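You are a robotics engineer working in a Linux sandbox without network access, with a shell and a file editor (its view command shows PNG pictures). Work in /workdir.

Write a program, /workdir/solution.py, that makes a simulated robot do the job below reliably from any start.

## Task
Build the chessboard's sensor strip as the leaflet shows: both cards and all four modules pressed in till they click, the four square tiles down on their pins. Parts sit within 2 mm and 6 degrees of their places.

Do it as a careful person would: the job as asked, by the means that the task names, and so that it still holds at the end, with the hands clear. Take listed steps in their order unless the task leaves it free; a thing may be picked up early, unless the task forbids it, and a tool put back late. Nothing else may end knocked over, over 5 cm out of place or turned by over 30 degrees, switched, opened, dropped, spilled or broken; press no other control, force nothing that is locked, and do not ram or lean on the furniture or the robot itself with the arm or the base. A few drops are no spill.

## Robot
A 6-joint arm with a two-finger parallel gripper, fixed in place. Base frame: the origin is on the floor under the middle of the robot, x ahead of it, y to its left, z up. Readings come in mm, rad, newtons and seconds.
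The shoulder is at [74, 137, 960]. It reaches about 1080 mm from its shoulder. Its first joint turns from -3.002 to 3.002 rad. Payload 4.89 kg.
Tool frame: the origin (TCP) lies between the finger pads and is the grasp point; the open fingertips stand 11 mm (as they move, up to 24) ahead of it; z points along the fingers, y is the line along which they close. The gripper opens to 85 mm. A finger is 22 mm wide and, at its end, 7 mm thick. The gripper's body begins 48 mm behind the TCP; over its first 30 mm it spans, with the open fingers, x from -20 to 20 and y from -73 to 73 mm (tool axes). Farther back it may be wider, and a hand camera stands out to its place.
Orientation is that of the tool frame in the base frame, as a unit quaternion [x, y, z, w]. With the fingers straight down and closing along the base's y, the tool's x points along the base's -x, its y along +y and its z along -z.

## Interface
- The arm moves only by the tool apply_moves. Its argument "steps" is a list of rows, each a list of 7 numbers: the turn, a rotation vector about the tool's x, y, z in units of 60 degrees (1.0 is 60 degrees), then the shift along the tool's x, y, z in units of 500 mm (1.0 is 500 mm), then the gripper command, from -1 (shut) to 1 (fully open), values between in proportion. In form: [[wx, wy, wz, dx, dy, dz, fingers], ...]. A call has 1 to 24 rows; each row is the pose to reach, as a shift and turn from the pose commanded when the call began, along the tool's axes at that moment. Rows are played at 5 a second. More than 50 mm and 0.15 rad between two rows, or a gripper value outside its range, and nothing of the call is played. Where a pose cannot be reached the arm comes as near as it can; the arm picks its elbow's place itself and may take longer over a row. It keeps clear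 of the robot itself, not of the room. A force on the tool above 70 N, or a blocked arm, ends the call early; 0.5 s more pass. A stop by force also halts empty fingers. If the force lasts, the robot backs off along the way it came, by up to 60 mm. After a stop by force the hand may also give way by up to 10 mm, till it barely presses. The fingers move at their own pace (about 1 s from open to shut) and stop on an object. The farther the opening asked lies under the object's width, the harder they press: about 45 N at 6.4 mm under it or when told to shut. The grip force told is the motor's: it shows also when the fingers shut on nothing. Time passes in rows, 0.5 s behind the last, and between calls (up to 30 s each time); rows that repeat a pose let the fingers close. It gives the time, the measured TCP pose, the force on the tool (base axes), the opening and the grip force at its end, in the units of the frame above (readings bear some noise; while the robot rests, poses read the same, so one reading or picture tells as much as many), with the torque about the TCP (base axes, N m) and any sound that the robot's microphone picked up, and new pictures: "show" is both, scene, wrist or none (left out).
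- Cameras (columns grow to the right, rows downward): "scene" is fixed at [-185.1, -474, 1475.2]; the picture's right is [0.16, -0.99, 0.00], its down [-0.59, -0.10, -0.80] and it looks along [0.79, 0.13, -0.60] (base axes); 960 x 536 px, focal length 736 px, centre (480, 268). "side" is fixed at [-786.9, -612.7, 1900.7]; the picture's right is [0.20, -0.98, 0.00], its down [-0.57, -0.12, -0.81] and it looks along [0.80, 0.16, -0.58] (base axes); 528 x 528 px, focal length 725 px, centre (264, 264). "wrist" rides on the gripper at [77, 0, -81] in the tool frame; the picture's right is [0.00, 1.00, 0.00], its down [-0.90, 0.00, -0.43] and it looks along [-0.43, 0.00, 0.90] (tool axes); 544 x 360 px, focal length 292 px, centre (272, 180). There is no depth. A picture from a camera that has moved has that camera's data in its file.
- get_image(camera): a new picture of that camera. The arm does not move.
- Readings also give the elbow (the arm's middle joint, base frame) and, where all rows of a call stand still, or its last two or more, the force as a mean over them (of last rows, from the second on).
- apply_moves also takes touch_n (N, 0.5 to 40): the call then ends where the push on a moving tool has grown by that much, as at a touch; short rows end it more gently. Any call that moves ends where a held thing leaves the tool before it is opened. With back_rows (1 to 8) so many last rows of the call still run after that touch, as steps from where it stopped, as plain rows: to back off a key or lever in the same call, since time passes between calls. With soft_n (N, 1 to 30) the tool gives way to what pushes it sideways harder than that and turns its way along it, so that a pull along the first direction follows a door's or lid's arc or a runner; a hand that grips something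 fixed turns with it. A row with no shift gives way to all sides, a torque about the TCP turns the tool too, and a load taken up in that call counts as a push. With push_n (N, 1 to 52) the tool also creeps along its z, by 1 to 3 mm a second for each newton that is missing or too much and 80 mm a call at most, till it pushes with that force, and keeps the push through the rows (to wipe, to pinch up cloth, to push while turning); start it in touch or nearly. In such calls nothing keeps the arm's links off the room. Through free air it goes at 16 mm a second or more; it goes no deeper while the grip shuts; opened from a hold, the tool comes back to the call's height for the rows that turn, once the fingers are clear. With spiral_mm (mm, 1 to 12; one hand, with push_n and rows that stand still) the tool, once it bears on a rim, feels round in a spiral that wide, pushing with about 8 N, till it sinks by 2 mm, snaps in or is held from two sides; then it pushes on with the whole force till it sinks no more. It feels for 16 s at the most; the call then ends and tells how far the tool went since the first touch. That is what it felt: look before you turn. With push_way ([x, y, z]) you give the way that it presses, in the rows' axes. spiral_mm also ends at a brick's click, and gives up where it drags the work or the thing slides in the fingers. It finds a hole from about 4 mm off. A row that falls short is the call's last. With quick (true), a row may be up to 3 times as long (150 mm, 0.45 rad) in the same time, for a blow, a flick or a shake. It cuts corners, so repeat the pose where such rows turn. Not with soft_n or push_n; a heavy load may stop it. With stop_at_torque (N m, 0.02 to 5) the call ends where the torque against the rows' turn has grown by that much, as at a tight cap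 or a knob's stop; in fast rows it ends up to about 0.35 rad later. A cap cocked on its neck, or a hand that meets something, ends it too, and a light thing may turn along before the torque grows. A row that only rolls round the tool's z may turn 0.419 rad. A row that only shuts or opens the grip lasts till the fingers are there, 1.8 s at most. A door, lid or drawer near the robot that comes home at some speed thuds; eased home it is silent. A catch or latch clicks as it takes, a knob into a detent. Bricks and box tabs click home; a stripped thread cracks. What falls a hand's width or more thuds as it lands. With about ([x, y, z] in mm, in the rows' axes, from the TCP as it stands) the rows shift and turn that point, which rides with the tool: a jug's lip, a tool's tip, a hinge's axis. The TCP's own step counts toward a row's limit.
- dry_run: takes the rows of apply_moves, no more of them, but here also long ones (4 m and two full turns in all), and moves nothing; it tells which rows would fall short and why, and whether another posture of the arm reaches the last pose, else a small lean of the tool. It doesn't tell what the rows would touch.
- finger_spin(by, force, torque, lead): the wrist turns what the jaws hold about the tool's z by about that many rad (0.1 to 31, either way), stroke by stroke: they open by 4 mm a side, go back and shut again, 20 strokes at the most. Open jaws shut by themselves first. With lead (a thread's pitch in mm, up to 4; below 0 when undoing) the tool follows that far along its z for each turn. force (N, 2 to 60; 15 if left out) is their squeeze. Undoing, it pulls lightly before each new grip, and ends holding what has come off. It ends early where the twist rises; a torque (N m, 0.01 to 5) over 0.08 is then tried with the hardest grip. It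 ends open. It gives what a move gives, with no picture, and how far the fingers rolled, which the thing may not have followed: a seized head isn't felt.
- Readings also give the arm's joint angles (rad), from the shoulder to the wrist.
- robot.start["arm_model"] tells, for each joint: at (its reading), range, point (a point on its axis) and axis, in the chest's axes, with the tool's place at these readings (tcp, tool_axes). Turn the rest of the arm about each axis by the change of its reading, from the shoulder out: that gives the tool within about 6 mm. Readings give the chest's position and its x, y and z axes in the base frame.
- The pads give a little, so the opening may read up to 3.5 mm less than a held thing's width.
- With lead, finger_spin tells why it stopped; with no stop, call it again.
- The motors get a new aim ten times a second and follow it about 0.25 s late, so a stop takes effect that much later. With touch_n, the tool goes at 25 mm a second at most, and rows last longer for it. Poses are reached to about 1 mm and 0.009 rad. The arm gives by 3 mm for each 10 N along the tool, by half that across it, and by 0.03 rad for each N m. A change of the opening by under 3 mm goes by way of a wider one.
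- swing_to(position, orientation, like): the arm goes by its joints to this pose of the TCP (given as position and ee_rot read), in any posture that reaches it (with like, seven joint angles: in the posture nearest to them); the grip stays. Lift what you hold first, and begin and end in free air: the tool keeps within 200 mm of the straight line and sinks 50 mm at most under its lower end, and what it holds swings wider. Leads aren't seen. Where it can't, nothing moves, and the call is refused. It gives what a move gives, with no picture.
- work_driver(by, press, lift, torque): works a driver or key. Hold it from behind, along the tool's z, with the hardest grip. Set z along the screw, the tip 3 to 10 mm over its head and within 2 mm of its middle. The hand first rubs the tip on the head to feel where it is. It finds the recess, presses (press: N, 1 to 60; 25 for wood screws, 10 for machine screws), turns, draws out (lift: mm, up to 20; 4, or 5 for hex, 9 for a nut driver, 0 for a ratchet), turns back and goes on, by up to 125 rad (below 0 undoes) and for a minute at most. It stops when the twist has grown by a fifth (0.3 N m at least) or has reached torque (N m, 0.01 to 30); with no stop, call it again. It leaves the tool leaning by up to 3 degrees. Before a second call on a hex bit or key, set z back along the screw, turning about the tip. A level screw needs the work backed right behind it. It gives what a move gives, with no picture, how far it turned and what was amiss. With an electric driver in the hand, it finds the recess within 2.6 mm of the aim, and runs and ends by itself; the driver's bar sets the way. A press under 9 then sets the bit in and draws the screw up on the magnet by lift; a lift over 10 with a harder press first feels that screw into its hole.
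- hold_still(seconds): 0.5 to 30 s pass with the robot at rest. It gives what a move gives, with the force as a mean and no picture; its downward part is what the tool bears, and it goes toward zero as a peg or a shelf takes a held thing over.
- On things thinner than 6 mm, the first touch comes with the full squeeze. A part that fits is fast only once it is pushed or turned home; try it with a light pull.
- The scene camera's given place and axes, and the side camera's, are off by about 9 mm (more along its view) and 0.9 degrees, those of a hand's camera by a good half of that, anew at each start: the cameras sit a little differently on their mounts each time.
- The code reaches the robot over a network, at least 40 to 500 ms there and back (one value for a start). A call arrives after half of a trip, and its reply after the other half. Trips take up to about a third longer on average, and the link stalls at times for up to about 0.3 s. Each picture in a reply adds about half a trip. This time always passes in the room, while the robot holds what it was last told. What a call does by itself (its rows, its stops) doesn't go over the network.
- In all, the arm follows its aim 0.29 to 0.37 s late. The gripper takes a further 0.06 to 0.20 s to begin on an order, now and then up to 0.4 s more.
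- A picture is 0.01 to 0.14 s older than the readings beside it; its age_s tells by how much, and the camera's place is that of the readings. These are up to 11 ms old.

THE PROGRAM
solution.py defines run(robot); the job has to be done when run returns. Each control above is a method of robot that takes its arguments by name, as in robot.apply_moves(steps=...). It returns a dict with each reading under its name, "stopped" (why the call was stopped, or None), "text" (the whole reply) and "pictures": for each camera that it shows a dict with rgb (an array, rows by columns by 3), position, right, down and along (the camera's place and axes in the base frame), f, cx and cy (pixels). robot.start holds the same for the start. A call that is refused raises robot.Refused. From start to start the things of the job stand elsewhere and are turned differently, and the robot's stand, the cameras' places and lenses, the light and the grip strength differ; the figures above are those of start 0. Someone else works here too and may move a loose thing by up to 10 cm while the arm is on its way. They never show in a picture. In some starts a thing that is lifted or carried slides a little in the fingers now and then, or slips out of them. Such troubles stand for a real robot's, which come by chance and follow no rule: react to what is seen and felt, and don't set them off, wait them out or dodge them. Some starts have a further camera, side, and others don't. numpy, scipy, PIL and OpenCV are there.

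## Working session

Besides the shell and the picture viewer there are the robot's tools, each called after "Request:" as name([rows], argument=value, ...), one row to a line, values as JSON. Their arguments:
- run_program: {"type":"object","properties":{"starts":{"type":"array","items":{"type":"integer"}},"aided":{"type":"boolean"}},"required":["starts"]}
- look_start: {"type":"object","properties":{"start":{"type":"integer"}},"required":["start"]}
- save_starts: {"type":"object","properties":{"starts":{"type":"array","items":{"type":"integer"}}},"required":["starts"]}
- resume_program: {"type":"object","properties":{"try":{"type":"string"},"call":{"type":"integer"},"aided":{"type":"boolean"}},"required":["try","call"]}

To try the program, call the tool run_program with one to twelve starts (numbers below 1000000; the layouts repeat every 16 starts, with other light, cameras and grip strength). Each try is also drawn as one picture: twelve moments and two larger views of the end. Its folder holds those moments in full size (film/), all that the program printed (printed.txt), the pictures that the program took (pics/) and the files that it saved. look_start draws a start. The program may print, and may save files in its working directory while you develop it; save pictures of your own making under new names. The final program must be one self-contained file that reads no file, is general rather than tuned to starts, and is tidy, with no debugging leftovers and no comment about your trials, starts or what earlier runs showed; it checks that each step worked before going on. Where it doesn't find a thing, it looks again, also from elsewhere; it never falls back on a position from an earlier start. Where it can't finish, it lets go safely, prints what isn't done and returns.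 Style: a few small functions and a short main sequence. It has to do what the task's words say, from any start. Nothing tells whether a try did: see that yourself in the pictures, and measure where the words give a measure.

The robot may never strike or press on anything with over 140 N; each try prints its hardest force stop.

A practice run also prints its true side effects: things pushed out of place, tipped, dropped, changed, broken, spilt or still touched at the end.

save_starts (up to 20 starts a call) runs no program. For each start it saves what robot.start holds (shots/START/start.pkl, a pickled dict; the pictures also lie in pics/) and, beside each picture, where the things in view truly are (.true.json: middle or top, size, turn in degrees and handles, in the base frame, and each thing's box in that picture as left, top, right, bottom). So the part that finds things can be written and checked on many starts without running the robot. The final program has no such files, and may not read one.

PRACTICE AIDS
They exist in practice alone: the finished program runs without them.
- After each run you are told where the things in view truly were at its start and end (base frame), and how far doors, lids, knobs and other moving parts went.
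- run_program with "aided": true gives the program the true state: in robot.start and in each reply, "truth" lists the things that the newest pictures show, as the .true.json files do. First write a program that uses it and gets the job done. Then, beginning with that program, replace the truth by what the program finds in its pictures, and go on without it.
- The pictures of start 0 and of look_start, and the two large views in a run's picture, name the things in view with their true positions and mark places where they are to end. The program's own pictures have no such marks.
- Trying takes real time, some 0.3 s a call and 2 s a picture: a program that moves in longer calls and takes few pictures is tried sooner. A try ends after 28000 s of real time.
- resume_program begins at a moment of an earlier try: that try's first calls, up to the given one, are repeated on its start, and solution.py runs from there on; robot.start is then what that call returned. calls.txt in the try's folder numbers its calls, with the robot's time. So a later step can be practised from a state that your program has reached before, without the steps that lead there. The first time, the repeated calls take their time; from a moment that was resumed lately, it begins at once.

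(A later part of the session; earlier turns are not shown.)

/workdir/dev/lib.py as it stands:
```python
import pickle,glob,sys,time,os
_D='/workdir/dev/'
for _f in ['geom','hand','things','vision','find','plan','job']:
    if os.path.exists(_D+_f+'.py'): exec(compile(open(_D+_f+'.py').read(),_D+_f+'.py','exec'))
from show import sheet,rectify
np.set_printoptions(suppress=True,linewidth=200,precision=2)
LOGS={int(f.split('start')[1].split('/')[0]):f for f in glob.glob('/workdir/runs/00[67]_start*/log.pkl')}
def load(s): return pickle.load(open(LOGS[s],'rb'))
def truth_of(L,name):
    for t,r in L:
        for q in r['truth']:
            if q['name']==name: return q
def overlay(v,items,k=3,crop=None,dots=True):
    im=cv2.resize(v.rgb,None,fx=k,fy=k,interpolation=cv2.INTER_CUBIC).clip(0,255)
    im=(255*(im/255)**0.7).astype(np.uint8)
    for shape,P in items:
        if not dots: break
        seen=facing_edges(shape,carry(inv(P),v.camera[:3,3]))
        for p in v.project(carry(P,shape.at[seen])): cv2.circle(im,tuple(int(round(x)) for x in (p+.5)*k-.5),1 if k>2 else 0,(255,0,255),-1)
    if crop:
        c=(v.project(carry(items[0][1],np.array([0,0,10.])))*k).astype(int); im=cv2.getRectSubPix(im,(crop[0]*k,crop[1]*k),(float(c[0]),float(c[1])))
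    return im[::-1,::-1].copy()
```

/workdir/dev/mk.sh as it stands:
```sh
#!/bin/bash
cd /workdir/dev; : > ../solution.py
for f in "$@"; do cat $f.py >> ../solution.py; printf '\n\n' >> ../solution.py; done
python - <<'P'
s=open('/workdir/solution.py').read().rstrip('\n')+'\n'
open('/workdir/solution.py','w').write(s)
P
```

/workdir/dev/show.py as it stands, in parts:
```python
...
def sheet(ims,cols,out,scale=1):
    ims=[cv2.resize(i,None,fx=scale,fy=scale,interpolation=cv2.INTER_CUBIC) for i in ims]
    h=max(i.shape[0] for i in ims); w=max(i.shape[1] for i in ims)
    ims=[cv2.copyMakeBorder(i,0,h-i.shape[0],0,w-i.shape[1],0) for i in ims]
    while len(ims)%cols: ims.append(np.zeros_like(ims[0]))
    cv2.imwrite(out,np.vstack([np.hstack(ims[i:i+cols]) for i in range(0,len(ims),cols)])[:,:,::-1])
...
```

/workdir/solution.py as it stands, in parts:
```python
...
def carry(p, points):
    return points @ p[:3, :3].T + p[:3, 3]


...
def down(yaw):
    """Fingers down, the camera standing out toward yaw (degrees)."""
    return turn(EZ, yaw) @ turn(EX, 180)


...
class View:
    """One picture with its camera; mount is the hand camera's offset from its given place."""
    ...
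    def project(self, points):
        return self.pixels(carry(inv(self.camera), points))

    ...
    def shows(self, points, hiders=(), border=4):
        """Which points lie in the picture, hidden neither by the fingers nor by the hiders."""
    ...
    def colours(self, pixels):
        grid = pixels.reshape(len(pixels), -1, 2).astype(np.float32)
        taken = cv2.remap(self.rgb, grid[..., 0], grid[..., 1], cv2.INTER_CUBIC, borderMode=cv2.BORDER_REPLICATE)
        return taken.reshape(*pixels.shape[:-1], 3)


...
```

Request:
run_program(starts=[0], aided=true)

```text
start 0: the program ran to its end; ended at 465 s after 201 calls; force stops 0; side effects: none; picture: runs/009_start0/film.png
truly, at the start (base frame, mm): dark square tile middle [804.0, -411.0, 758.0], turned -49.0 degrees; light square tile middle [858.0, -51.0, 754.0], turned 46.0 degrees; dark square tile middle [613.0, -274.0, 759.0], turned 36.0 degrees; light square tile middle [651.0, -176.0, 759.0], turned -28.0 degrees; sensor card middle [507.0, -732.0, 753.0], turned 91.0 degrees; sensor card middle [473.0, -428.0, 764.0], turned -132.0 degrees; processor module middle [512.0, -265.0, 763.0], turned 15.0 degrees; beeper middle [475.0, -614.0, 763.0], turned -64.0 degrees; orange terminal block middle [484.0, -555.0, 764.0], turned 177.0 degrees; green terminal block middle [512.0, -359.0, 764.0], turned -152.0 degrees
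truly, at the end (base frame, mm): dark square tile middle [807.0, -415.0, 755.0], turned -45.0 degrees; light square tile middle [859.0, -50.0, 753.0], turned 45.0 degrees; dark square tile middle [551.0, -303.0, 759.0], turned 46.0 degrees; light square tile middle [651.0, -176.0, 759.0], turned -28.0 degrees; sensor card middle [508.0, -732.0, 753.0], turned 90.0 degrees; sensor card middle [740.0, -317.0, 781.0], turned 45.0 degrees; processor module middle [603.0, -484.0, 781.0], turned -135.0 degrees; beeper middle [563.0, -523.0, 781.0], turned -131.0 degrees; orange terminal block middle [569.0, -447.0, 782.0], turned 45.0 degrees; green terminal block middle [529.0, -487.0, 783.0], turned 45.0 degrees; strip carrier middle [653.0, -404.0, 778.0], turned -135.0 degrees; sensor kit board middle [620.0, -371.0, 750.0], turned -135.0 degrees; sensor strip leaflet middle [930.0, -539.0, 873.0], turned -133.0 degrees; yellow duster middle [358.0, -854.0, 756.0]; wash dish middle [362.0, -856.0, 753.0], turned -135.0 degrees
] T [-0.02, 0.01, 0.01] w 16.0 44.9 True []
   push t 376.4 [ -0.04   0.18  -8.87  -0.1   -0.29 -10.91] F [-1.3, 1.6, 7.2] T [0.02, 0.03, -0.01] w 16.0 44.5 False []
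touch t 381.3 [ 0.18 -0.04 -8.97  0.33  0.15 -8.11] F [-0.4, -0.7, 1.0] T [0.01, -0.01, -0.01] w 16.0 44.7 True []
   push t 384.0 [-0.18  0.18 -8.37  0.27  0.   -7.95] F [-0.1, 1.3, 7.0] T [0.07, 0.03, -0.08] w 16.0 45.1 False []
touch t 388.7 [-0.53  0.11 -8.17  0.15 -0.03 -4.69] F [-0.8, -0.2, 0.9] T [-0.03, 0.0, -0.03] w 16.0 44.7 True []
   push t 391.5 [-0.68  0.11 -7.67  0.15 -0.03 -4.69] F [-2.5, 1.4, 9.3] T [0.02, 0.07, -0.12] w 16.0 45.5 False []
touch t 397.1 [-0.42 -0.57 -3.47 -0.07 -0.11  0.06] F [0.7, 0.2, -0.9] T [-0.08, -0.08, -0.05] w 16.0 45.1 True ['heard: snap']
final t 399.1 [-0.42 -0.57 -3.47 -0.18 -0.15  0.06] F [-6.5, 1.3, 18.8] T [0.04, 0.06, -0.01] w 16.0 44.9 False []
'snap'
[([569.0, -447.0, 782.0], 45.0, 0), ([653.0, -404.0, 778.0], -135.0, 0)]
== green terminal block
fit [0.63 0.64] [-0.27  1.02  0.48  0.   -0.    0.  ]
shut t 418.9 [-1.26 -0.14  0.33  0.08 -0.34 -0.09] F [-0.1, 0.3, 0.4] T [-0.01, 0.0, -0.03] w 15.7 44.8 False []
hover t 426.8 [ -1.14   1.14 -31.22   0.83   0.21   0.21] F [0.6, 0.6, -0.5] T [0.03, 0.01, 0.0] w 15.7 44.2 False []
in hand [0.79] [ 1.18 -0.56  1.06 -0.02  0.41  0.05]
carrier [0.47] [-0.32  0.63  0.1   0.   -0.   -0.33]
touch t 431.6 [  7.64  -0.93  -4.77  -0.08 -15.16  -0.22] F [-0.8, -1.1, 1.4] T [-0.04, 0.01, -0.01] w 15.7 44.1 True []
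   push t 434.4 [  7.57  -0.72  -4.47   0.02 -15.12  -0.11] F [-1.4, 0.8, 6.7] T [0.08, 0.01, 0.01] w 15.7 44.6 False []
touch t 439.4 [  6.63   0.62  -8.37   0.47 -10.82   0.25] F [-1.5, 0.8, 0.0] T [-0.01, 0.02, 0.03] w 15.7 44.7 True []
   push t 442.2 [  5.03  -0.44  -3.36   0.37 -10.86   0.14] F [-3.6, 3.1, 5.1] T [0.15, 0.05, -0.02] w 15.7 45.3 False []
touch t 447.0 [ 4.1  -0.37 -6.65  0.07 -7.77 -0.28] F [-0.2, 0.2, 1.0] T [-0.03, 0.03, 0.04] w 15.7 44.9 True []
   push t 449.7 [ 3.48 -0.58 -2.65  0.03 -7.66 -0.13] F [-0.9, 1.1, 8.0] T [0.13, -0.05, -0.01] w 15.7 45.3 False []
touch t 455.2 [ 1.93 -0.87 -2.14 -0.18 -4.77  0.32] F [-0.5, 0.1, 1.3] T [0.01, 0.01, 0.01] w 15.7 44.7 True []
   push t 458.0 [ 1.86 -0.66 -1.94 -0.22 -4.67  0.32] F [-0.8, 2.4, 9.2] T [0.15, -0.07, -0.02] w 15.7 44.9 False []
final t 460.1 [ 1.79 -0.58 -1.74 -0.1  -4.37  0.32] F [-3.3, 4.4, 21.8] T [0.36, -0.13, 0.01] w 15.7 45.6 False []
None
[([529.0, -487.0, 783.0], 45.0, 0), ([653.0, -404.0, 778.0], -135.0, 0)]
```

```bash
cd /workdir; cut -c1-190 runs/009_start0/printed.txt
```

```text
cal [0.90554555 0.85315694 0.92608932 0.91855068] [-1.65007958e+00 -4.55290270e+00  1.21134106e+01  8.65803187e-03
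 -5.84633593e-03  2.40709129e-03]
{'stopped': None, 'text': 'every row is in reach', 'every row is in reach': '', 'truth': [{'name': 'dark square tile', 'centre': [804.0, -411.0, 758.0], 'size': [53.0, 53.0, 10.0], 'yaw': -4
== sensor card
fit [0.72 0.86] [ 0.19 -0.57  0.8  -0.   -0.    0.  ]
shut t 35.2 [-0.69  1.11  1.92  0.05 -0.12  0.07] F [0.1, -0.2, 0.4] T [0.02, 0.02, -0.01] w 20.6 44.3 False []
hover t 43.2 [ -0.53  -0.33 -32.18  -0.01   0.03   0.05] F [-0.2, 0.1, -0.1] T [-0.03, -0.03, -0.02] w 20.6 44.6 False []
in hand [0.68] [ 0.05  0.83  0.64  0.92 -0.12  0.09]
carrier [0.98] [ 0.17  0.18  0.1  -0.    0.    0.02]
touch t 47.9 [ 0.17 -2.36 -6.68  0.1   0.08 -0.21] F [0.0, 0.7, -0.6] T [0.01, -0.01, -0.01] w 20.6 45.2 True []
   push t 50.7 [ 0.31 -2.5  -6.48  0.1   0.08 -0.21] F [-3.1, 3.9, 8.4] T [0.08, 0.08, -0.04] w 20.6 45.1 False []
touch t 55.4 [ -0.34  -2.72 -10.28  -0.01   0.03  -0.2 ] F [-1.2, 2.5, -0.8] T [0.05, 0.08, -0.02] w 20.6 44.8 True []
   push t 58.0 [-0.75 -3.   -6.57 -0.16  0.09 -0.2 ] F [-6.0, 4.7, 7.3] T [0.09, 0.16, -0.03] w 20.6 44.9 False []
touch t 62.9 [ 0.79 -2.72 -9.68 -0.04  0.39  0.2 ] F [-1.9, 2.9, -1.7] T [0.05, 0.07, 0.1] w 20.6 45.0 True []
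   push t 65.6 [ 0.52 -3.   -6.48 -0.2   0.2   0.2 ] F [-6.4, 4.2, 6.5] T [0.14, 0.12, 0.14] w 20.6 45.1 False []
touch t 71.2 [-0.61 -2.29 -6.68  0.03 -0.07 -0.2 ] F [0.2, 0.1, 0.0] T [-0.04, 0.02, 0.0] w 20.1 44.8 True []
   push t 73.8 [-0.54 -2.64 -6.58  0.24  0.01 -0.21] F [-0.2, -0.7, 8.5] T [-0.02, 0.03, 0.0] w 20.1 44.4 False []
touch t 79.0 [ 0.52 -0.17 -6.18  0.26  0.27  0.2 ] F [0.0, -0.9, -1.7] T [0.0, 0.01, 0.02] w 20.1 45.2 True []
   push t 81.7 [-0.11 -0.38 -3.88  0.2   0.12  0.2 ] F [-2.5, 3.5, 7.3] T [0.09, 0.08, -0.02] w 20.1 45.0 False []
touch t 87.1 [-0.12 -1.79 -5.88 -0.07 -0.12 -0.2 ] F [0.2, -0.2, -0.4] T [0.03, -0.01, 0.02] w 20.1 44.9 True []
   push t 89.9 [ 0.03 -1.65 -3.98 -0.07 -0.12 -0.2 ] F [-2.5, 2.0, 7.9] T [0.04, 0.07, -0.01] w 20.1 44.4 False []
touch t 94.9 [-0.19 -1.16 -6.18  0.1   0.08  0.3 ] F [0.7, -0.8, -1.6] T [0.01, -0.03, 0.0] w 20.1 44.7 True []
   push t 97.6 [-0.11 -1.09 -4.38  0.31  0.16  0.3 ] F [-1.4, -1.3, 8.9] T [-0.04, 0.03, -0.01] w 20.1 44.7 False []
final t 101.0 [-0.03 -0.87 -0.98  0.39 -0.05  0.3 ] F [-3.3, -1.4, 15.4] T [0.05, 0.02, 0.04] w 20.1 44.9 False ['heard: snap']
None
[([507.0, -732.0, 753.0], 91.0, 14), ([740.0, -318.0, 781.0], 45.0, 0), ([653.0, -404.0, 778.0], -135.0, 0)]
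== dark square tile
fit [0.64 0.67] [-0.3   0.78  0.3  -0.   -0.    0.01]
shut t 121.5 [ 0.95 -0.11 -1.03 -0.14  0.06  0.23] F [-1.1, -0.3, 5.6] T [0.01, 0.02, -0.04] w 0.0 35.0 False []
hover t 123.1 [ 85.74 117.49  22.77  -0.31   0.13   8.65] F [-0.1, -0.7, -1.3] T [0.06, -0.01, -0.01] w 0.0 30.9 True []
in hand [0.01] [-0.35 -0.    0.11  0.21 -0.42  0.35]
carrier [0.99] [-0.01 -1.95 -0.02  0.    0.   -0.35]
touch t 131.0 [ 5.1  -0.91  1.23  0.16  0.21  0.24] F [-0.1, -0.9, 0.7] T [0.0, 0.01, 0.01] w 0.0 31.2 False []
   push t 133.7 [ 5.09 -1.33  2.62  0.2   0.1   0.24] F [-0.6, 1.2, 7.0] T [0.05, 0.0, -0.05] w 0.0 35.0 False []
final t 135.9 [ 5.09 -1.48  2.52  0.2   0.1   0.24] F [0.1, -0.1, 6.9] T [0.03, 0.0, -0.01] w 0.0 34.6 False []
None
[([806.0, -414.0, 756.0], -45.0, 27), ([551.0, -303.0, 759.0], 46.0, 0), ([653.0, -404.0, 778.0], -135.0, 0)]
== processor module
fit [0.78 0.82] [-0.21  0.17  0.79  0.    0.   -0.  ]
shut t 155.4 [-1.42 -1.09 -0.58  0.14 -0.21  0.14] F [-0.2, -0.8, 0.9] T [0.02, -0.04, 0.0] w 20.1 45.2 False []
hover t 162.7 [ -0.36  -2.05 -32.81  -0.88   0.5   -0.13] F [-0.1, -0.6, 0.3] T [0.0, -0.01, 0.03] w 0.1 35.8 True []
in hand [0.28] [ 0.06 -0.14  0.18  0.05  1.82 -0.18]
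carrier [0.86] [-0.1   0.75 -0.    0.    0.   -0.26]
touch t 166.4 [  5.93   0.24 -14.74  -0.03   0.24  -0.14] F [0.6, 0.5, 1.4] T [0.04, -0.02, 0.02] w 0.1 35.2 True []
   push t 169.1 [  5.93   1.09 -14.04  -0.24   0.15  -0.13] F [1.8, 2.2, 8.0] T [0.0, 0.01, -0.02] w 0.1 34.8 False []
touch t 173.5 [  3.95   0.53 -14.13   0.19  -0.29   0.48] F [0.0, 0.7, 1.3] T [-0.01, 0.03, 0.04] w 0.1 35.9 True []
   push t 176.2 [  3.6    1.31 -13.84   0.08  -0.33   0.48] F [-0.6, 0.4, 7.9] T [-0.01, 0.03, 0.0] w 0.1 34.4 False []
touch t 180.6 [  1.83  -0.6  -13.92  -0.14   0.2   -0.13] F [0.1, 0.1, 1.0] T [0.0, -0.01, 0.03] w 0.1 36.2 True []
   push t 183.3 [  1.62   0.19 -12.73  -0.18   0.3   -0.13] F [0.2, 1.7, 7.3] T [0.06, -0.03, -0.03] w 0.1 34.4 False []
touch t 187.7 [  3.11  -0.03 -12.73   0.05   0.03  -0.13] F [0.2, 0.2, 1.5] T [0.0, 0.0, 0.01] w 0.1 36.5 True []
   push t 190.5 [  3.04   0.47 -12.33  -0.2    0.05  -0.13] F [1.4, 1.0, 8.0] T [0.06, -0.01, 0.02] w 0.1 34.7 False []
touch t 194.8 [  1.69   0.26 -12.73   0.05   0.03  -0.13] F [0.2, -0.6, 0.5] T [-0.01, 0.0, 0.02] w 0.1 35.8 True []
   push t 197.5 [  1.34   0.47 -12.43  -0.09   0.09  -0.13] F [0.5, 2.1, 8.5] T [0.1, -0.04, -0.02] w 0.1 35.0 False []
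touch t 202.1 [  1.55  -0.03 -12.63   0.05   0.03   0.37] F [0.7, -0.6, 1.1] T [0.01, 0.0, 0.0] w 0.1 36.5 True []
   push t 204.7 [  1.83  -0.17 -12.53  -0.22  -0.21   0.33] F [-0.6, -1.7, 8.4] T [-0.01, 0.03, -0.01] w 0.1 35.6 False []
touch t 209.0 [  1.62  -0.38 -12.62   0.05   0.03  -0.13] F [1.2, -0.4, -0.1] T [-0.02, -0.02, -0.01] w 0.1 34.6 True []
   push t 211.7 [  1.63   0.75 -11.83  -0.01  -0.12  -0.13] F [-0.5, 1.0, 6.5] T [0.03, 0.04, 0.0] w 0.1 34.4 False []
touch t 216.2 [  0.35  -0.23 -11.82   0.05   0.03  -0.13] F [0.1, 0.1, 1.4] T [-0.04, 0.05, -0.01] w 0.1 36.4 True []
   push t 218.9 [  0.15   0.12 -10.22  -0.05  -0.02  -0.13] F [-2.2, 1.9, 8.3] T [0.09, 0.02, -0.04] w 0.1 34.6 False ['heard: snap']
final t 220.9 [ 0.15  0.27 -9.82 -0.05 -0.02 -0.13] F [-3.0, 4.1, 19.0] T [0.14, 0.11, -0.01] w 0.1 34.9 False []
'snap'
[([603.0, -484.0, 781.0], -135.0, 0), ([653.0, -404.0, 778.0], -135.0, 0)]
== beeper
fit [0.62 0.67] [-0.51 -0.47 -0.07  0.   -0.    0.  ]
shut t 241.4 [-0.63  0.75  1.68 -0.07  0.31  0.26] F [-0.7, 0.0, 0.1] T [-0.03, 0.06, 0.01] w 23.6 44.7 False []
hover t 245.7 [  0.08  -0.76 -34.28  -0.47  -0.18  -0.4 ] F [-0.2, 0.2, 0.1] T [0.02, -0.03, 0.0] w 23.6 44.9 False []
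in hand [0.64] [ 0.52 -0.83 -0.27  0.66 -1.48 -0.  ]
carrier [0.7] [-0.02  0.63  0.05  0.    0.   -0.26]
touch t 251.8 [  0.63   0.75  -6.17   0.76  -0.28 -89.58] F [-0.3, -0.8, 1.1] T [0.01, -0.02, -0.01] w 23.6 44.8 True []
   push t 254.6 [  0.56   1.25  -5.97   0.64  -0.33 -89.58] F [-0.2, 1.5, 7.8] T [0.06, 0.04, 0.0] w 23.6 44.8 False []
touch t 260.3 [ -0.14   1.11  -6.18   0.65   0.31 -59.71] F [0.1, 0.5, 0.3] T [0.0, 0.01, 0.0] w 23.6 44.5 True []
   push t 263.0 [ -0.29   1.39  -5.98  -0.04   0.41 -59.71] F [-0.8, -0.1, 8.2] T [0.06, 0.03, -0.05] w 23.6 44.7 False []
touch t 268.3 [  0.21   0.05  -6.18   0.54   0.12 -44.67] F [1.1, 0.2, 0.9] T [-0.03, -0.03, -0.01] w 23.6 44.8 True []
   push t 271.0 [  0.14   0.69  -5.98   0.43   0.08 -44.67] F [0.8, 1.5, 8.0] T [0.03, 0.01, 0.02] w 23.6 44.6 False []
touch t 276.5 [ -0.22   0.19  -5.98  -0.37   0.11 -34.75] F [0.2, -0.1, 1.0] T [0.0, 0.02, 0.02] w 23.6 45.0 True []
   push t 279.3 [ -0.22   0.19  -5.68  -0.54  -0.08 -34.75] F [0.2, -0.5, 8.4] T [0.01, 0.0, 0.0] w 23.6 44.8 False []
touch t 284.3 [ -0.57   1.4   -6.08   0.37  -0.21 -28.  ] F [0.4, 0.6, 1.1] T [0.0, -0.03, 0.0] w 23.6 45.2 True []
   push t 287.0 [ -0.5    2.17  -5.68   0.3   -0.36 -28.  ] F [-0.4, 0.4, 9.1] T [-0.04, 0.02, -0.02] w 23.6 44.0 False []
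touch t 292.4 [ -0.65  -0.23  -5.98   0.01   0.02 -21.86] F [0.8, -1.1, 1.0] T [0.01, 0.01, -0.03] w 23.6 44.4 True []
   push t 295.0 [ -0.79   0.62  -5.38  -0.21  -0.07 -21.86] F [0.2, 0.7, 8.1] T [-0.04, 0.01, -0.02] w 23.6 44.5 False []
touch t 300.2 [ -0.15   0.26  -6.08  -0.01   0.01 -16.89] F [0.8, 1.0, 0.4] T [0.0, 0.02, -0.02] w 23.6 44.7 True []
   push t 303.0 [ -0.22   1.18  -5.68  -0.22  -0.08 -16.89] F [0.2, 0.2, 8.3] T [-0.02, 0.02, 0.03] w 23.6 44.8 False []
touch t 308.5 [ -0.08  -0.09  -5.38   0.1    0.3  -11.88] F [0.4, -0.6, 1.3] T [-0.02, 0.02, 0.02] w 23.6 44.7 True []
   push t 311.2 [ -0.44  -0.3   -4.88   0.15   0.2  -11.88] F [-2.2, 1.8, 7.8] T [0.05, 0.03, -0.02] w 23.6 44.5 False []
touch t 316.4 [-0.58  0.26 -5.08  0.31 -0.23 -8.01] F [-0.7, 0.4, 0.2] T [0.03, 0.04, 0.0] w 23.6 44.1 True []
   push t 319.2 [-0.94 -0.09 -4.28  0.2  -0.27 -7.91] F [-0.9, 2.4, 8.4] T [0.05, 0.1, -0.05] w 23.6 44.8 False []
touch t 324.6 [-0.16 -0.16 -5.08 -0.09  0.1  -4.13] F [-1.1, 1.4, 0.1] T [0.01, 0.05, -0.06] w 23.6 44.9 True []
   push t 327.3 [-0.96 -0.38 -0.29 -0.15 -0.05 -3.98] F [-5.8, 0.9, 4.1] T [-0.02, 0.08, -0.02] w 23.6 45.2 False ['heard: snap']
final t 329.3 [-1.03 -0.45 -0.29 -0.4  -0.03 -3.98] F [-6.6, 5.0, 20.0] T [0.03, 0.03, -0.05] w 23.6 44.7 False []
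'snap'
[([563.0, -524.0, 781.0], -131.0, 0), ([653.0, -404.0, 778.0], -135.0, 0)]
== orange terminal block
fit [0.68 0.8 ] [-1.1   0.75  0.44  0.   -0.    0.01]
shut t 348.7 [ 0.56 -0.02  0.59  0.35  0.33  0.21] F [-0.5, -0.2, -0.1] T [0.0, 0.01, 0.0] w 16.0 44.5 False []
hover t 354.6 [ -1.09   0.38 -34.08  -0.73  -0.01  -0.1 ] F [0.5, -0.3, 0.0] T [0.01, 0.0, 0.02] w 16.0 44.3 False []
in hand [0.25] [ 0.09 -0.08  0.26  0.11 -0.58 -0.3 ]
carrier [0.6] [-0.24  0.87  0.16  0.   -0.   -0.28]
touch t 358.8 [  0.18  -0.18  -9.37   0.04  -0.27 -19.65] F [0.7, -0.2, 0.7] T [-0.01, -0.02, -0.04] w 16.0 45.1 True []
   push t 361.5 [  0.32  -0.04  -9.17  -0.07  -0.31 -19.65] F [0.0, -0.6, 8.1] T [0.0, -0.01, 0.03] w 16.0 44.9 False []
touch t 366.2 [  0.04   0.67  -9.37   0.02  -0.25 -15.  ] F [0.1, 0.0, -0.2] T [0.01, 0.03, 0.01] w 16.0 44.7 True []
   push t 368.9 [ -0.1    1.94  -9.38   0.29  -0.02 -14.94] F [-0.8, 1.6, 7.8] T [-0.06, 0.03, -0.08] w 16.0 44.5 False []
touch t 373.5 [  0.11  -0.39  -9.37  -0.1   -0.29 -11.06] F [0.9, 0.9, 1.4] T [-0.02, 0.01, 0.01] w 16.0 44.9 True []
   push t 376.4 [ -0.04   0.18  -8.87  -0.1   -0.29 -10.91] F [-1.3, 1.6, 7.2] T [0.02, 0.03, -0.01] w 16.0 44.5 False []
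touch t 381.3 [ 0.18 -0.04 -8.97  0.33  0.15 -8.11] F [-0.4, -0.7, 1.0] T [0.01, -0.01, -0.01] w 16.0 44.7 True []
   push t 384.0 [-0.18  0.18 -8.37  0.27  0.   -7.95] F [-0.1, 1.3, 7.0] T [0.07, 0.03, -0.08] w 16.0 45.1 False []
touch t 388.7 [-0.53  0.11 -8.17  0.15 -0.03 -4.69] F [-0.8, -0.2, 0.9] T [-0.03, 0.0, -0.03] w 16.0 44.7 True []
   push t 391.5 [-0.68  0.11 -7.67  0.15 -0.03 -4.69] F [-2.5, 1.4, 9.3] T [0.02, 0.07, -0.12] w 16.0 45.5 False []
touch t 397.1 [-0.42 -0.57 -3.47 -0.07 -0.11  0.06] F [0.7, 0.2, -0.9] T [-0.08, -0.08, -0.05] w 16.0 45.1 True ['heard: snap']
final t 399.1 [-0.42 -0.57 -3.47 -0.18 -0.15  0.06] F [-6.5, 1.3, 18.8] T [0.04, 0.06, -0.01] w 16.0 44.9 False []
'snap'
[([569.0, -447.0, 782.0], 45.0, 0), ([653.0, -404.0, 778.0], -135.0, 0)]
== green terminal block
fit [0.63 0.64] [-0.27  1.02  0.48  0.   -0.    0.  ]
shut t 418.9 [-1.26 -0.14  0.33  0.08 -0.34 -0.09] F [-0.1, 0.3, 0.4] T [-0.01, 0.0, -0.03] w 15.7 44.8 False []
hover t 426.8 [ -1.14   1.14 -31.22   0.83   0.21   0.21] F [0.6, 0.6, -0.5] T [0.03, 0.01, 0.0] w 15.7 44.2 False []
in hand [0.79] [ 1.18 -0.56  1.06 -0.02  0.41  0.05]
carrier [0.47] [-0.32  0.63  0.1   0.   -0.   -0.33]
touch t 431.6 [  7.64  -0.93  -4.77  -0.08 -15.16  -0.22] F [-0.8, -1.1, 1.4] T [-0.04, 0.01, -0.01] w 15.7 44.1 True []
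   push t 434.4 [  7.57  -0.72  -4.47   0.02 -15.12  -0.11] F [-1.4, 0.8, 6.7] T [0.08, 0.01, 0.01] w 15.7 44.6 False []
touch t 439.4 [  6.63   0.62  -8.37   0.47 -10.82   0.25] F [-1.5, 0.8, 0.0] T [-0.01, 0.02, 0.03] w 15.7 44.7 True []
   push t 442.2 [  5.03  -0.44  -3.36   0.37 -10.86   0.14] F [-3.6, 3.1, 5.1] T [0.15, 0.05, -0.02] w 15.7 45.3 False []
touch t 447.0 [ 4.1  -0.37 -6.65  0.07 -7.77 -0.28] F [-0.2, 0.2, 1.0] T [-0.03, 0.03, 0.04] w 15.7 44.9 True []
   push t 449.7 [ 3.48 -0.58 -2.65  0.03 -7.66 -0.13] F [-0.9, 1.1, 8.0] T [0.13, -0.05, -0.01] w 15.7 45.3 False []
touch t 455.2 [ 1.93 -0.87 -2.14 -0.18 -4.77  0.32] F [-0.5, 0.1, 1.3] T [0.01, 0.01, 0.01] w 15.7 44.7 True []
   push t 458.0 [ 1.86 -0.66 -1.94 -0.22 -4.67  0.32] F [-0.8, 2.4, 9.2] T [0.15, -0.07, -0.02] w 15.7 44.9 False []
final t 460.1 [ 1.79 -0.58 -1.74 -0.1  -4.37  0.32] F [-3.3, 4.4, 21.8] T [0.36, -0.13, 0.01] w 15.7 45.6 False []
None
[([529.0, -487.0, 783.0], 45.0, 0), ([653.0, -404.0, 778.0], -135.0, 0)]
```

```bash
cd /workdir; sed -n 1,3p runs/009_start0/calls.txt | cut -c1-400; grep -n -i "stop" runs/009_start0/calls.txt | grep -v "as much as was asked" | cut -c1-400 | head; cd dev; cat show.py; python - <<'EOF'
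from lib import *
H,C,L=pickle.load(open('/workdir/runs/009_start0/log.pkl','rb'))
ims=[]
for t,r in L:
    if t.startswith(('hover','shut')):
        if r['stopped']: print(t,r['stopped'])
        ims.append(r['pictures']['wrist']['rgb'][::-1,::-1].copy())
print([k for k in r], r.get('heard'))
sheet(ims,4,'/workdir/pics/a.png',0.8)
EOF
```

```text
1 3.2 s apply_moves
2 7.6 s apply_moves
3 11.7 s apply_moves
import pickle,cv2,numpy as np,sys
def load(f,cam='wrist'): return pickle.load(open(f,'rb'))['pictures'][cam]
def sheet(ims,cols,out,scale=1):
    ims=[cv2.resize(i,None,fx=scale,fy=scale,interpolation=cv2.INTER_CUBIC) for i in ims]
    h=max(i.shape[0] for i in ims); w=max(i.shape[1] for i in ims)
    ims=[cv2.copyMakeBorder(i,0,h-i.shape[0],0,w-i.shape[1],0) for i in ims]
    while len(ims)%cols: ims.append(np.zeros_like(ims[0]))
    cv2.imwrite(out,np.vstack([np.hstack(ims[i:i+cols]) for i in range(0,len(ims),cols)])[:,:,::-1])
def project(pic,P):
    d=np.asarray(P,float)-pic['position']; z=d@pic['along']
    return np.stack([pic['cx']+pic['f']*(d@pic['right'])/z, pic['cy']+pic['f']*(d@pic['down'])/z],-1)
def rectify(pic,o,ex,ey,xr,yr,res=0.2,grid=10):
    xs=np.arange(xr[0],xr[1],res); ys=np.arange(yr[1],yr[0],-res)
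    P=np.asarray(o)+xs[None,:,None]*np.asarray(ex)+ys[:,None,None]*np.asarray(ey)
    uv=project(pic,P).astype(np.float32)-0.5
    im=cv2.remap(pic['rgb'],uv[...,0],uv[...,1],cv2.INTER_CUBIC).copy()
    if grid:
        for x in np.arange(np.ceil(xr[0]/grid)*grid,xr[1],grid):
            i=int(round((x-xr[0])/res)); cv2.line(im,(i,0),(i,8),(255,255,0)); cv2.putText(im,f'{x:.0f}',(i+2,18),0,0.35,(255,255,0))
            for y in np.arange(np.ceil(yr[0]/grid)*grid,yr[1],grid):
                cv2.circle(im,(i,int(round((yr[1]-y)/res))),1,(255,0,255),-1)
        for y in np.arange(np.ceil(yr[0]/grid)*grid,yr[1],grid):
            j=int(round((yr[1]-y)/res)); cv2.putText(im,f'{y:.0f}',(2,j+4),0,0.35,(255,255,0))
    return im
hover:dark square tile stopped in row 3: the held thing left the tool; the commanded pose is now the measured one
hover:processor module stopped in row 1: the held thing left the tool; the commanded pose is now the measured one
['stopped', 'text', 'clock', 'position', 'ee_rot', 'contact_force', 'mean force', 'torque', 'opening', 'finger_force', 'joint angles', 'elbow', "joints allow a turn about the tool's z of", 'chest position', 'chest axes', 'truth', 'pictures'] None
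```

View /workdir/pics/a.png

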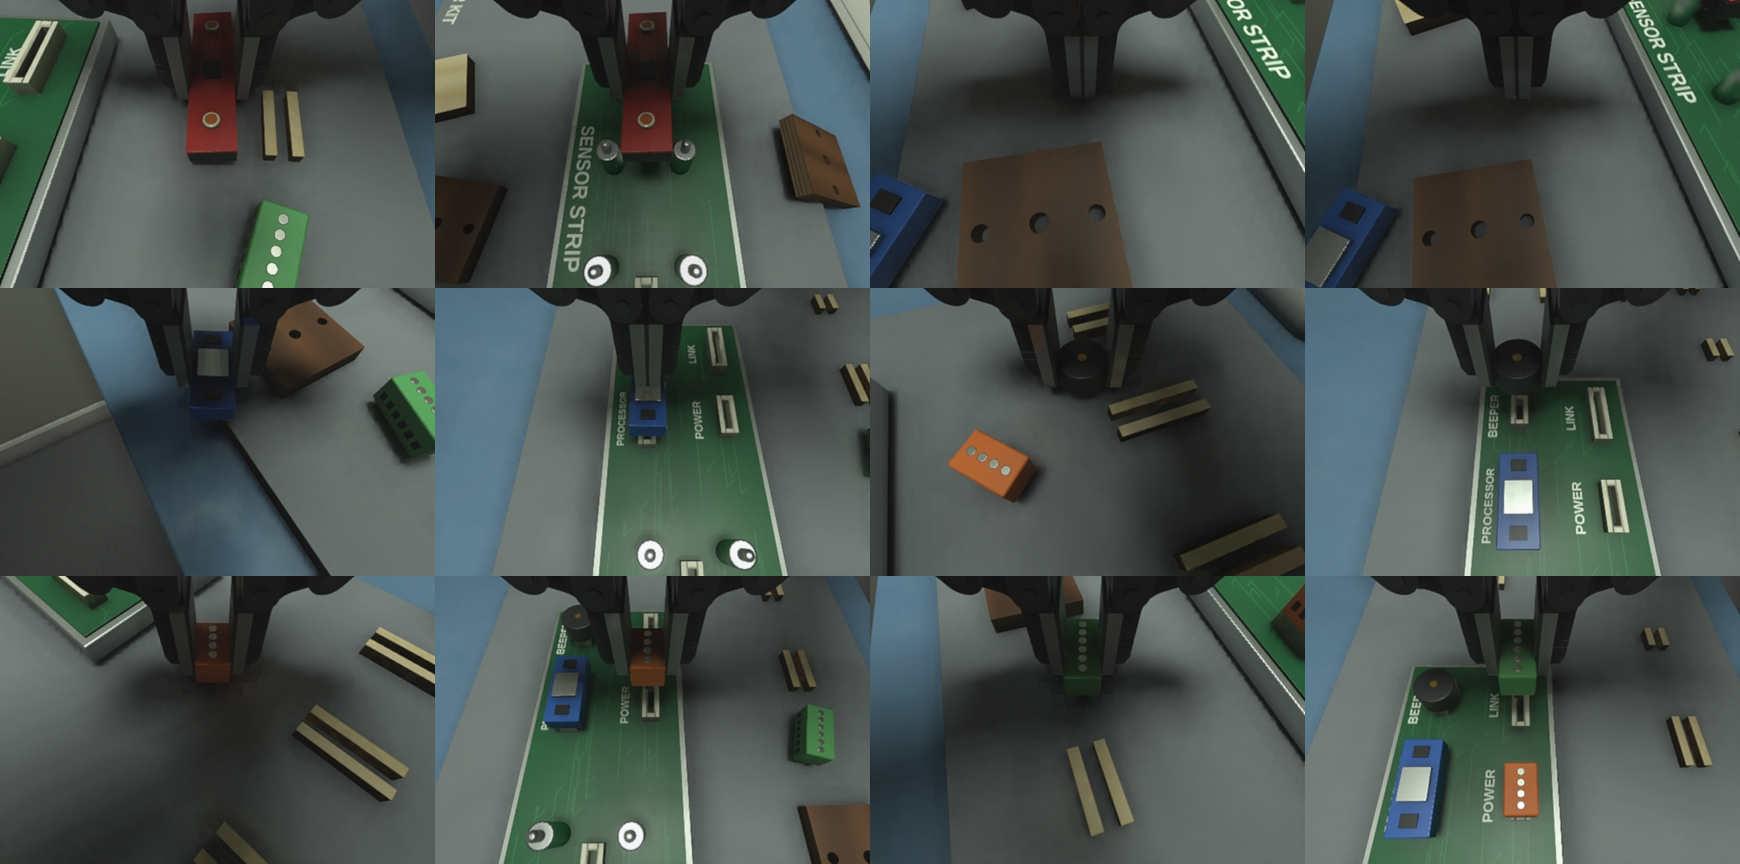

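```bash
cd /workdir
cat > dev/t5.py <<'EOF'
from lib import *
CAL=pickle.load(open('cal.pkl','rb')); WB=pickle.load(open('wb.pkl','rb'))
ims=[]
for s in (5,7,18,20):
    L=load(s); H,C=CAL[s]
    vs=[View(r,mount=H) for t,r in L if t=='survey']
    xs,ys=np.meshgrid(np.arange(-520,560,1.25),np.arange(260,-300,-1.25))
    pts=carry(C,np.dstack([xs,ys,0*xs]))
    acc=np.zeros(xs.shape+(3,)); n=np.zeros(xs.shape)
    for v in vs:
        ok=v.shows(pts); acc+=v.colours(v.project(pts))*ok[...,None]; n+=ok
    ims.append((acc/np.maximum(n,1)[...,None]/WB[s]*130).clip(0,255).astype(np.uint8))
sheet(ims,2,'/workdir/pics/a.png',1)
EOF
cd dev; python t5.py
```

```text
(no output)
```

View /workdir/pics/a.png

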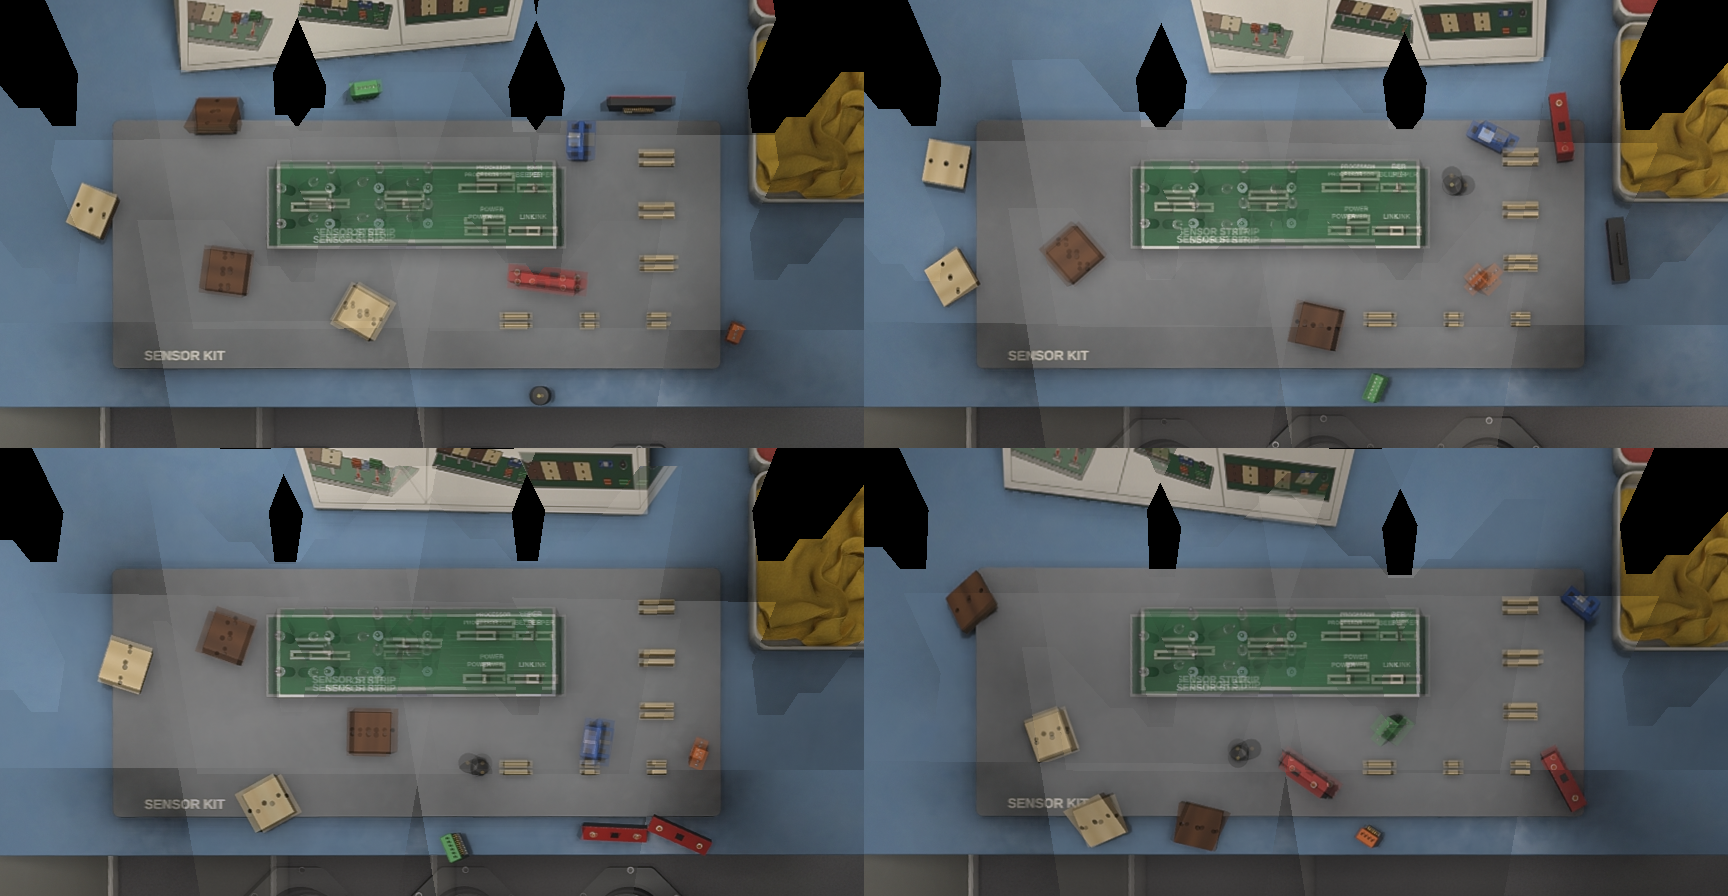

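```bash
cd /workdir/dev; cat > t6.py <<'EOF'
from lib import *
CAL=pickle.load(open('cal.pkl','rb')); WB=pickle.load(open('wb.pkl','rb'))
for s in (7,20,5):
    L=load(s); H,C=CAL[s]
    v=[View(r,mount=H) for t,r in L if t=='survey']
    xs,ys=np.meshgrid(np.arange(60,400,.5),np.arange(-160,160,.5))
    pts=carry(C,np.dstack([xs,ys-45,0*xs+7]))
    for k in (0,1):
        c=v[k].colours(v[k].project(pts))/WB[s]; m=(c[...,0]-c[...,2]>0.22)&(c[...,0]>.9)&v[k].shows(pts)
        lab,n=ndimage.label(m)
        print(s,k,[tuple(np.round([xs[lab==i].min(),xs[lab==i].max(),ys[lab==i].min(),ys[lab==i].max()],1).tolist()) for i in range(1,n+1) if 150<(lab==i).sum()<1300])
EOF
python t6.py
```

```text
7 0 [(108.0, 142.5, -91.5, -86.0), (206.0, 224.5, -91.5, -86.0), (288.0, 312.5, -91.5, -86.0), (279.0, 321.0, -33.0, -28.0), (279.0, 321.0, -21.5, -16.0), (65.5, 91.0, 13.0, 21.5), (119.5, 144.0, 13.0, 17.5), (278.0, 322.0, 32.0, 37.5), (278.0, 322.0, 44.0, 49.0), (60.0, 94.0, 65.0, 69.0), (60.0, 103.0, 71.5, 74.5), (278.0, 321.5, 97.5, 102.5), (278.0, 321.5, 109.0, 114.0), (339.0, 357.0, 144.0, 159.5)]
7 1 [(65.0, 73.5, -132.0, -97.5), (107.0, 142.0, -103.0, -97.5), (205.5, 224.0, -103.0, -97.0), (288.0, 312.0, -102.5, -97.5), (107.0, 142.0, -91.5, -86.0), (205.5, 224.0, -91.5, -85.5), (288.0, 312.0, -91.0, -86.0), (278.5, 321.0, -33.0, -27.0), (278.5, 321.0, -21.5, -15.5), (277.5, 322.0, 32.5, 38.5), (277.5, 322.0, 43.5, 49.5), (277.5, 322.0, 97.5, 103.5), (277.5, 322.0, 109.0, 115.5), (344.5, 366.5, 109.0, 121.0)]
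20 0 [(107.5, 142.0, -92.5, -86.5), (205.5, 224.0, -92.0, -86.5), (288.0, 312.0, -92.0, -86.5), (279.0, 321.0, -33.5, -28.5), (279.0, 321.0, -22.0, -17.0), (278.0, 321.5, 31.5, 36.5), (278.0, 322.0, 43.5, 48.0), (278.5, 321.0, 97.0, 101.5), (278.5, 321.0, 108.5, 113.0)]
20 1 [(60.0, 65.5, -125.0, -112.0), (107.0, 141.5, -103.5, -98.0), (205.5, 223.5, -103.5, -98.0), (288.0, 311.0, -103.0, -98.5), (107.0, 141.5, -92.0, -86.0), (205.0, 223.5, -92.0, -86.5), (287.5, 311.5, -91.5, -87.0), (278.5, 320.5, -33.5, -28.0), (278.5, 320.5, -21.5, -16.5), (277.5, 321.5, 31.5, 37.0), (277.5, 321.5, 43.0, 49.0), (277.5, 321.5, 97.0, 102.0), (277.5, 321.5, 108.5, 114.0)]
5 0 [(392.0, 399.5, -104.5, -97.5), (206.0, 224.5, -104.0, -98.5), (108.0, 142.5, -103.5, -98.5), (288.0, 312.0, -103.5, -98.5), (108.0, 142.5, -92.0, -86.5), (206.0, 224.0, -92.0, -86.5), (288.0, 312.0, -92.0, -87.0), (279.5, 321.0, -33.5, -28.5), (279.0, 321.0, -22.0, -17.0), (278.5, 322.0, 31.5, 36.5), (278.0, 322.0, 43.0, 48.0), (278.5, 321.0, 96.5, 101.5), (278.5, 321.0, 108.5, 113.0)]
5 1 [(107.5, 142.0, -103.5, -98.0), (205.5, 224.0, -103.5, -97.5), (288.0, 312.0, -103.5, -98.5), (107.5, 142.0, -92.0, -86.0), (205.5, 224.0, -92.0, -86.5), (288.0, 312.0, -92.0, -86.5), (278.5, 321.0, -33.5, -28.0), (278.5, 321.0, -22.0, -16.0), (277.5, 322.5, 31.5, 37.5), (277.5, 322.0, 43.0, 49.0), (278.0, 322.0, 96.5, 103.0), (278.0, 322.0, 108.5, 114.0)]
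```

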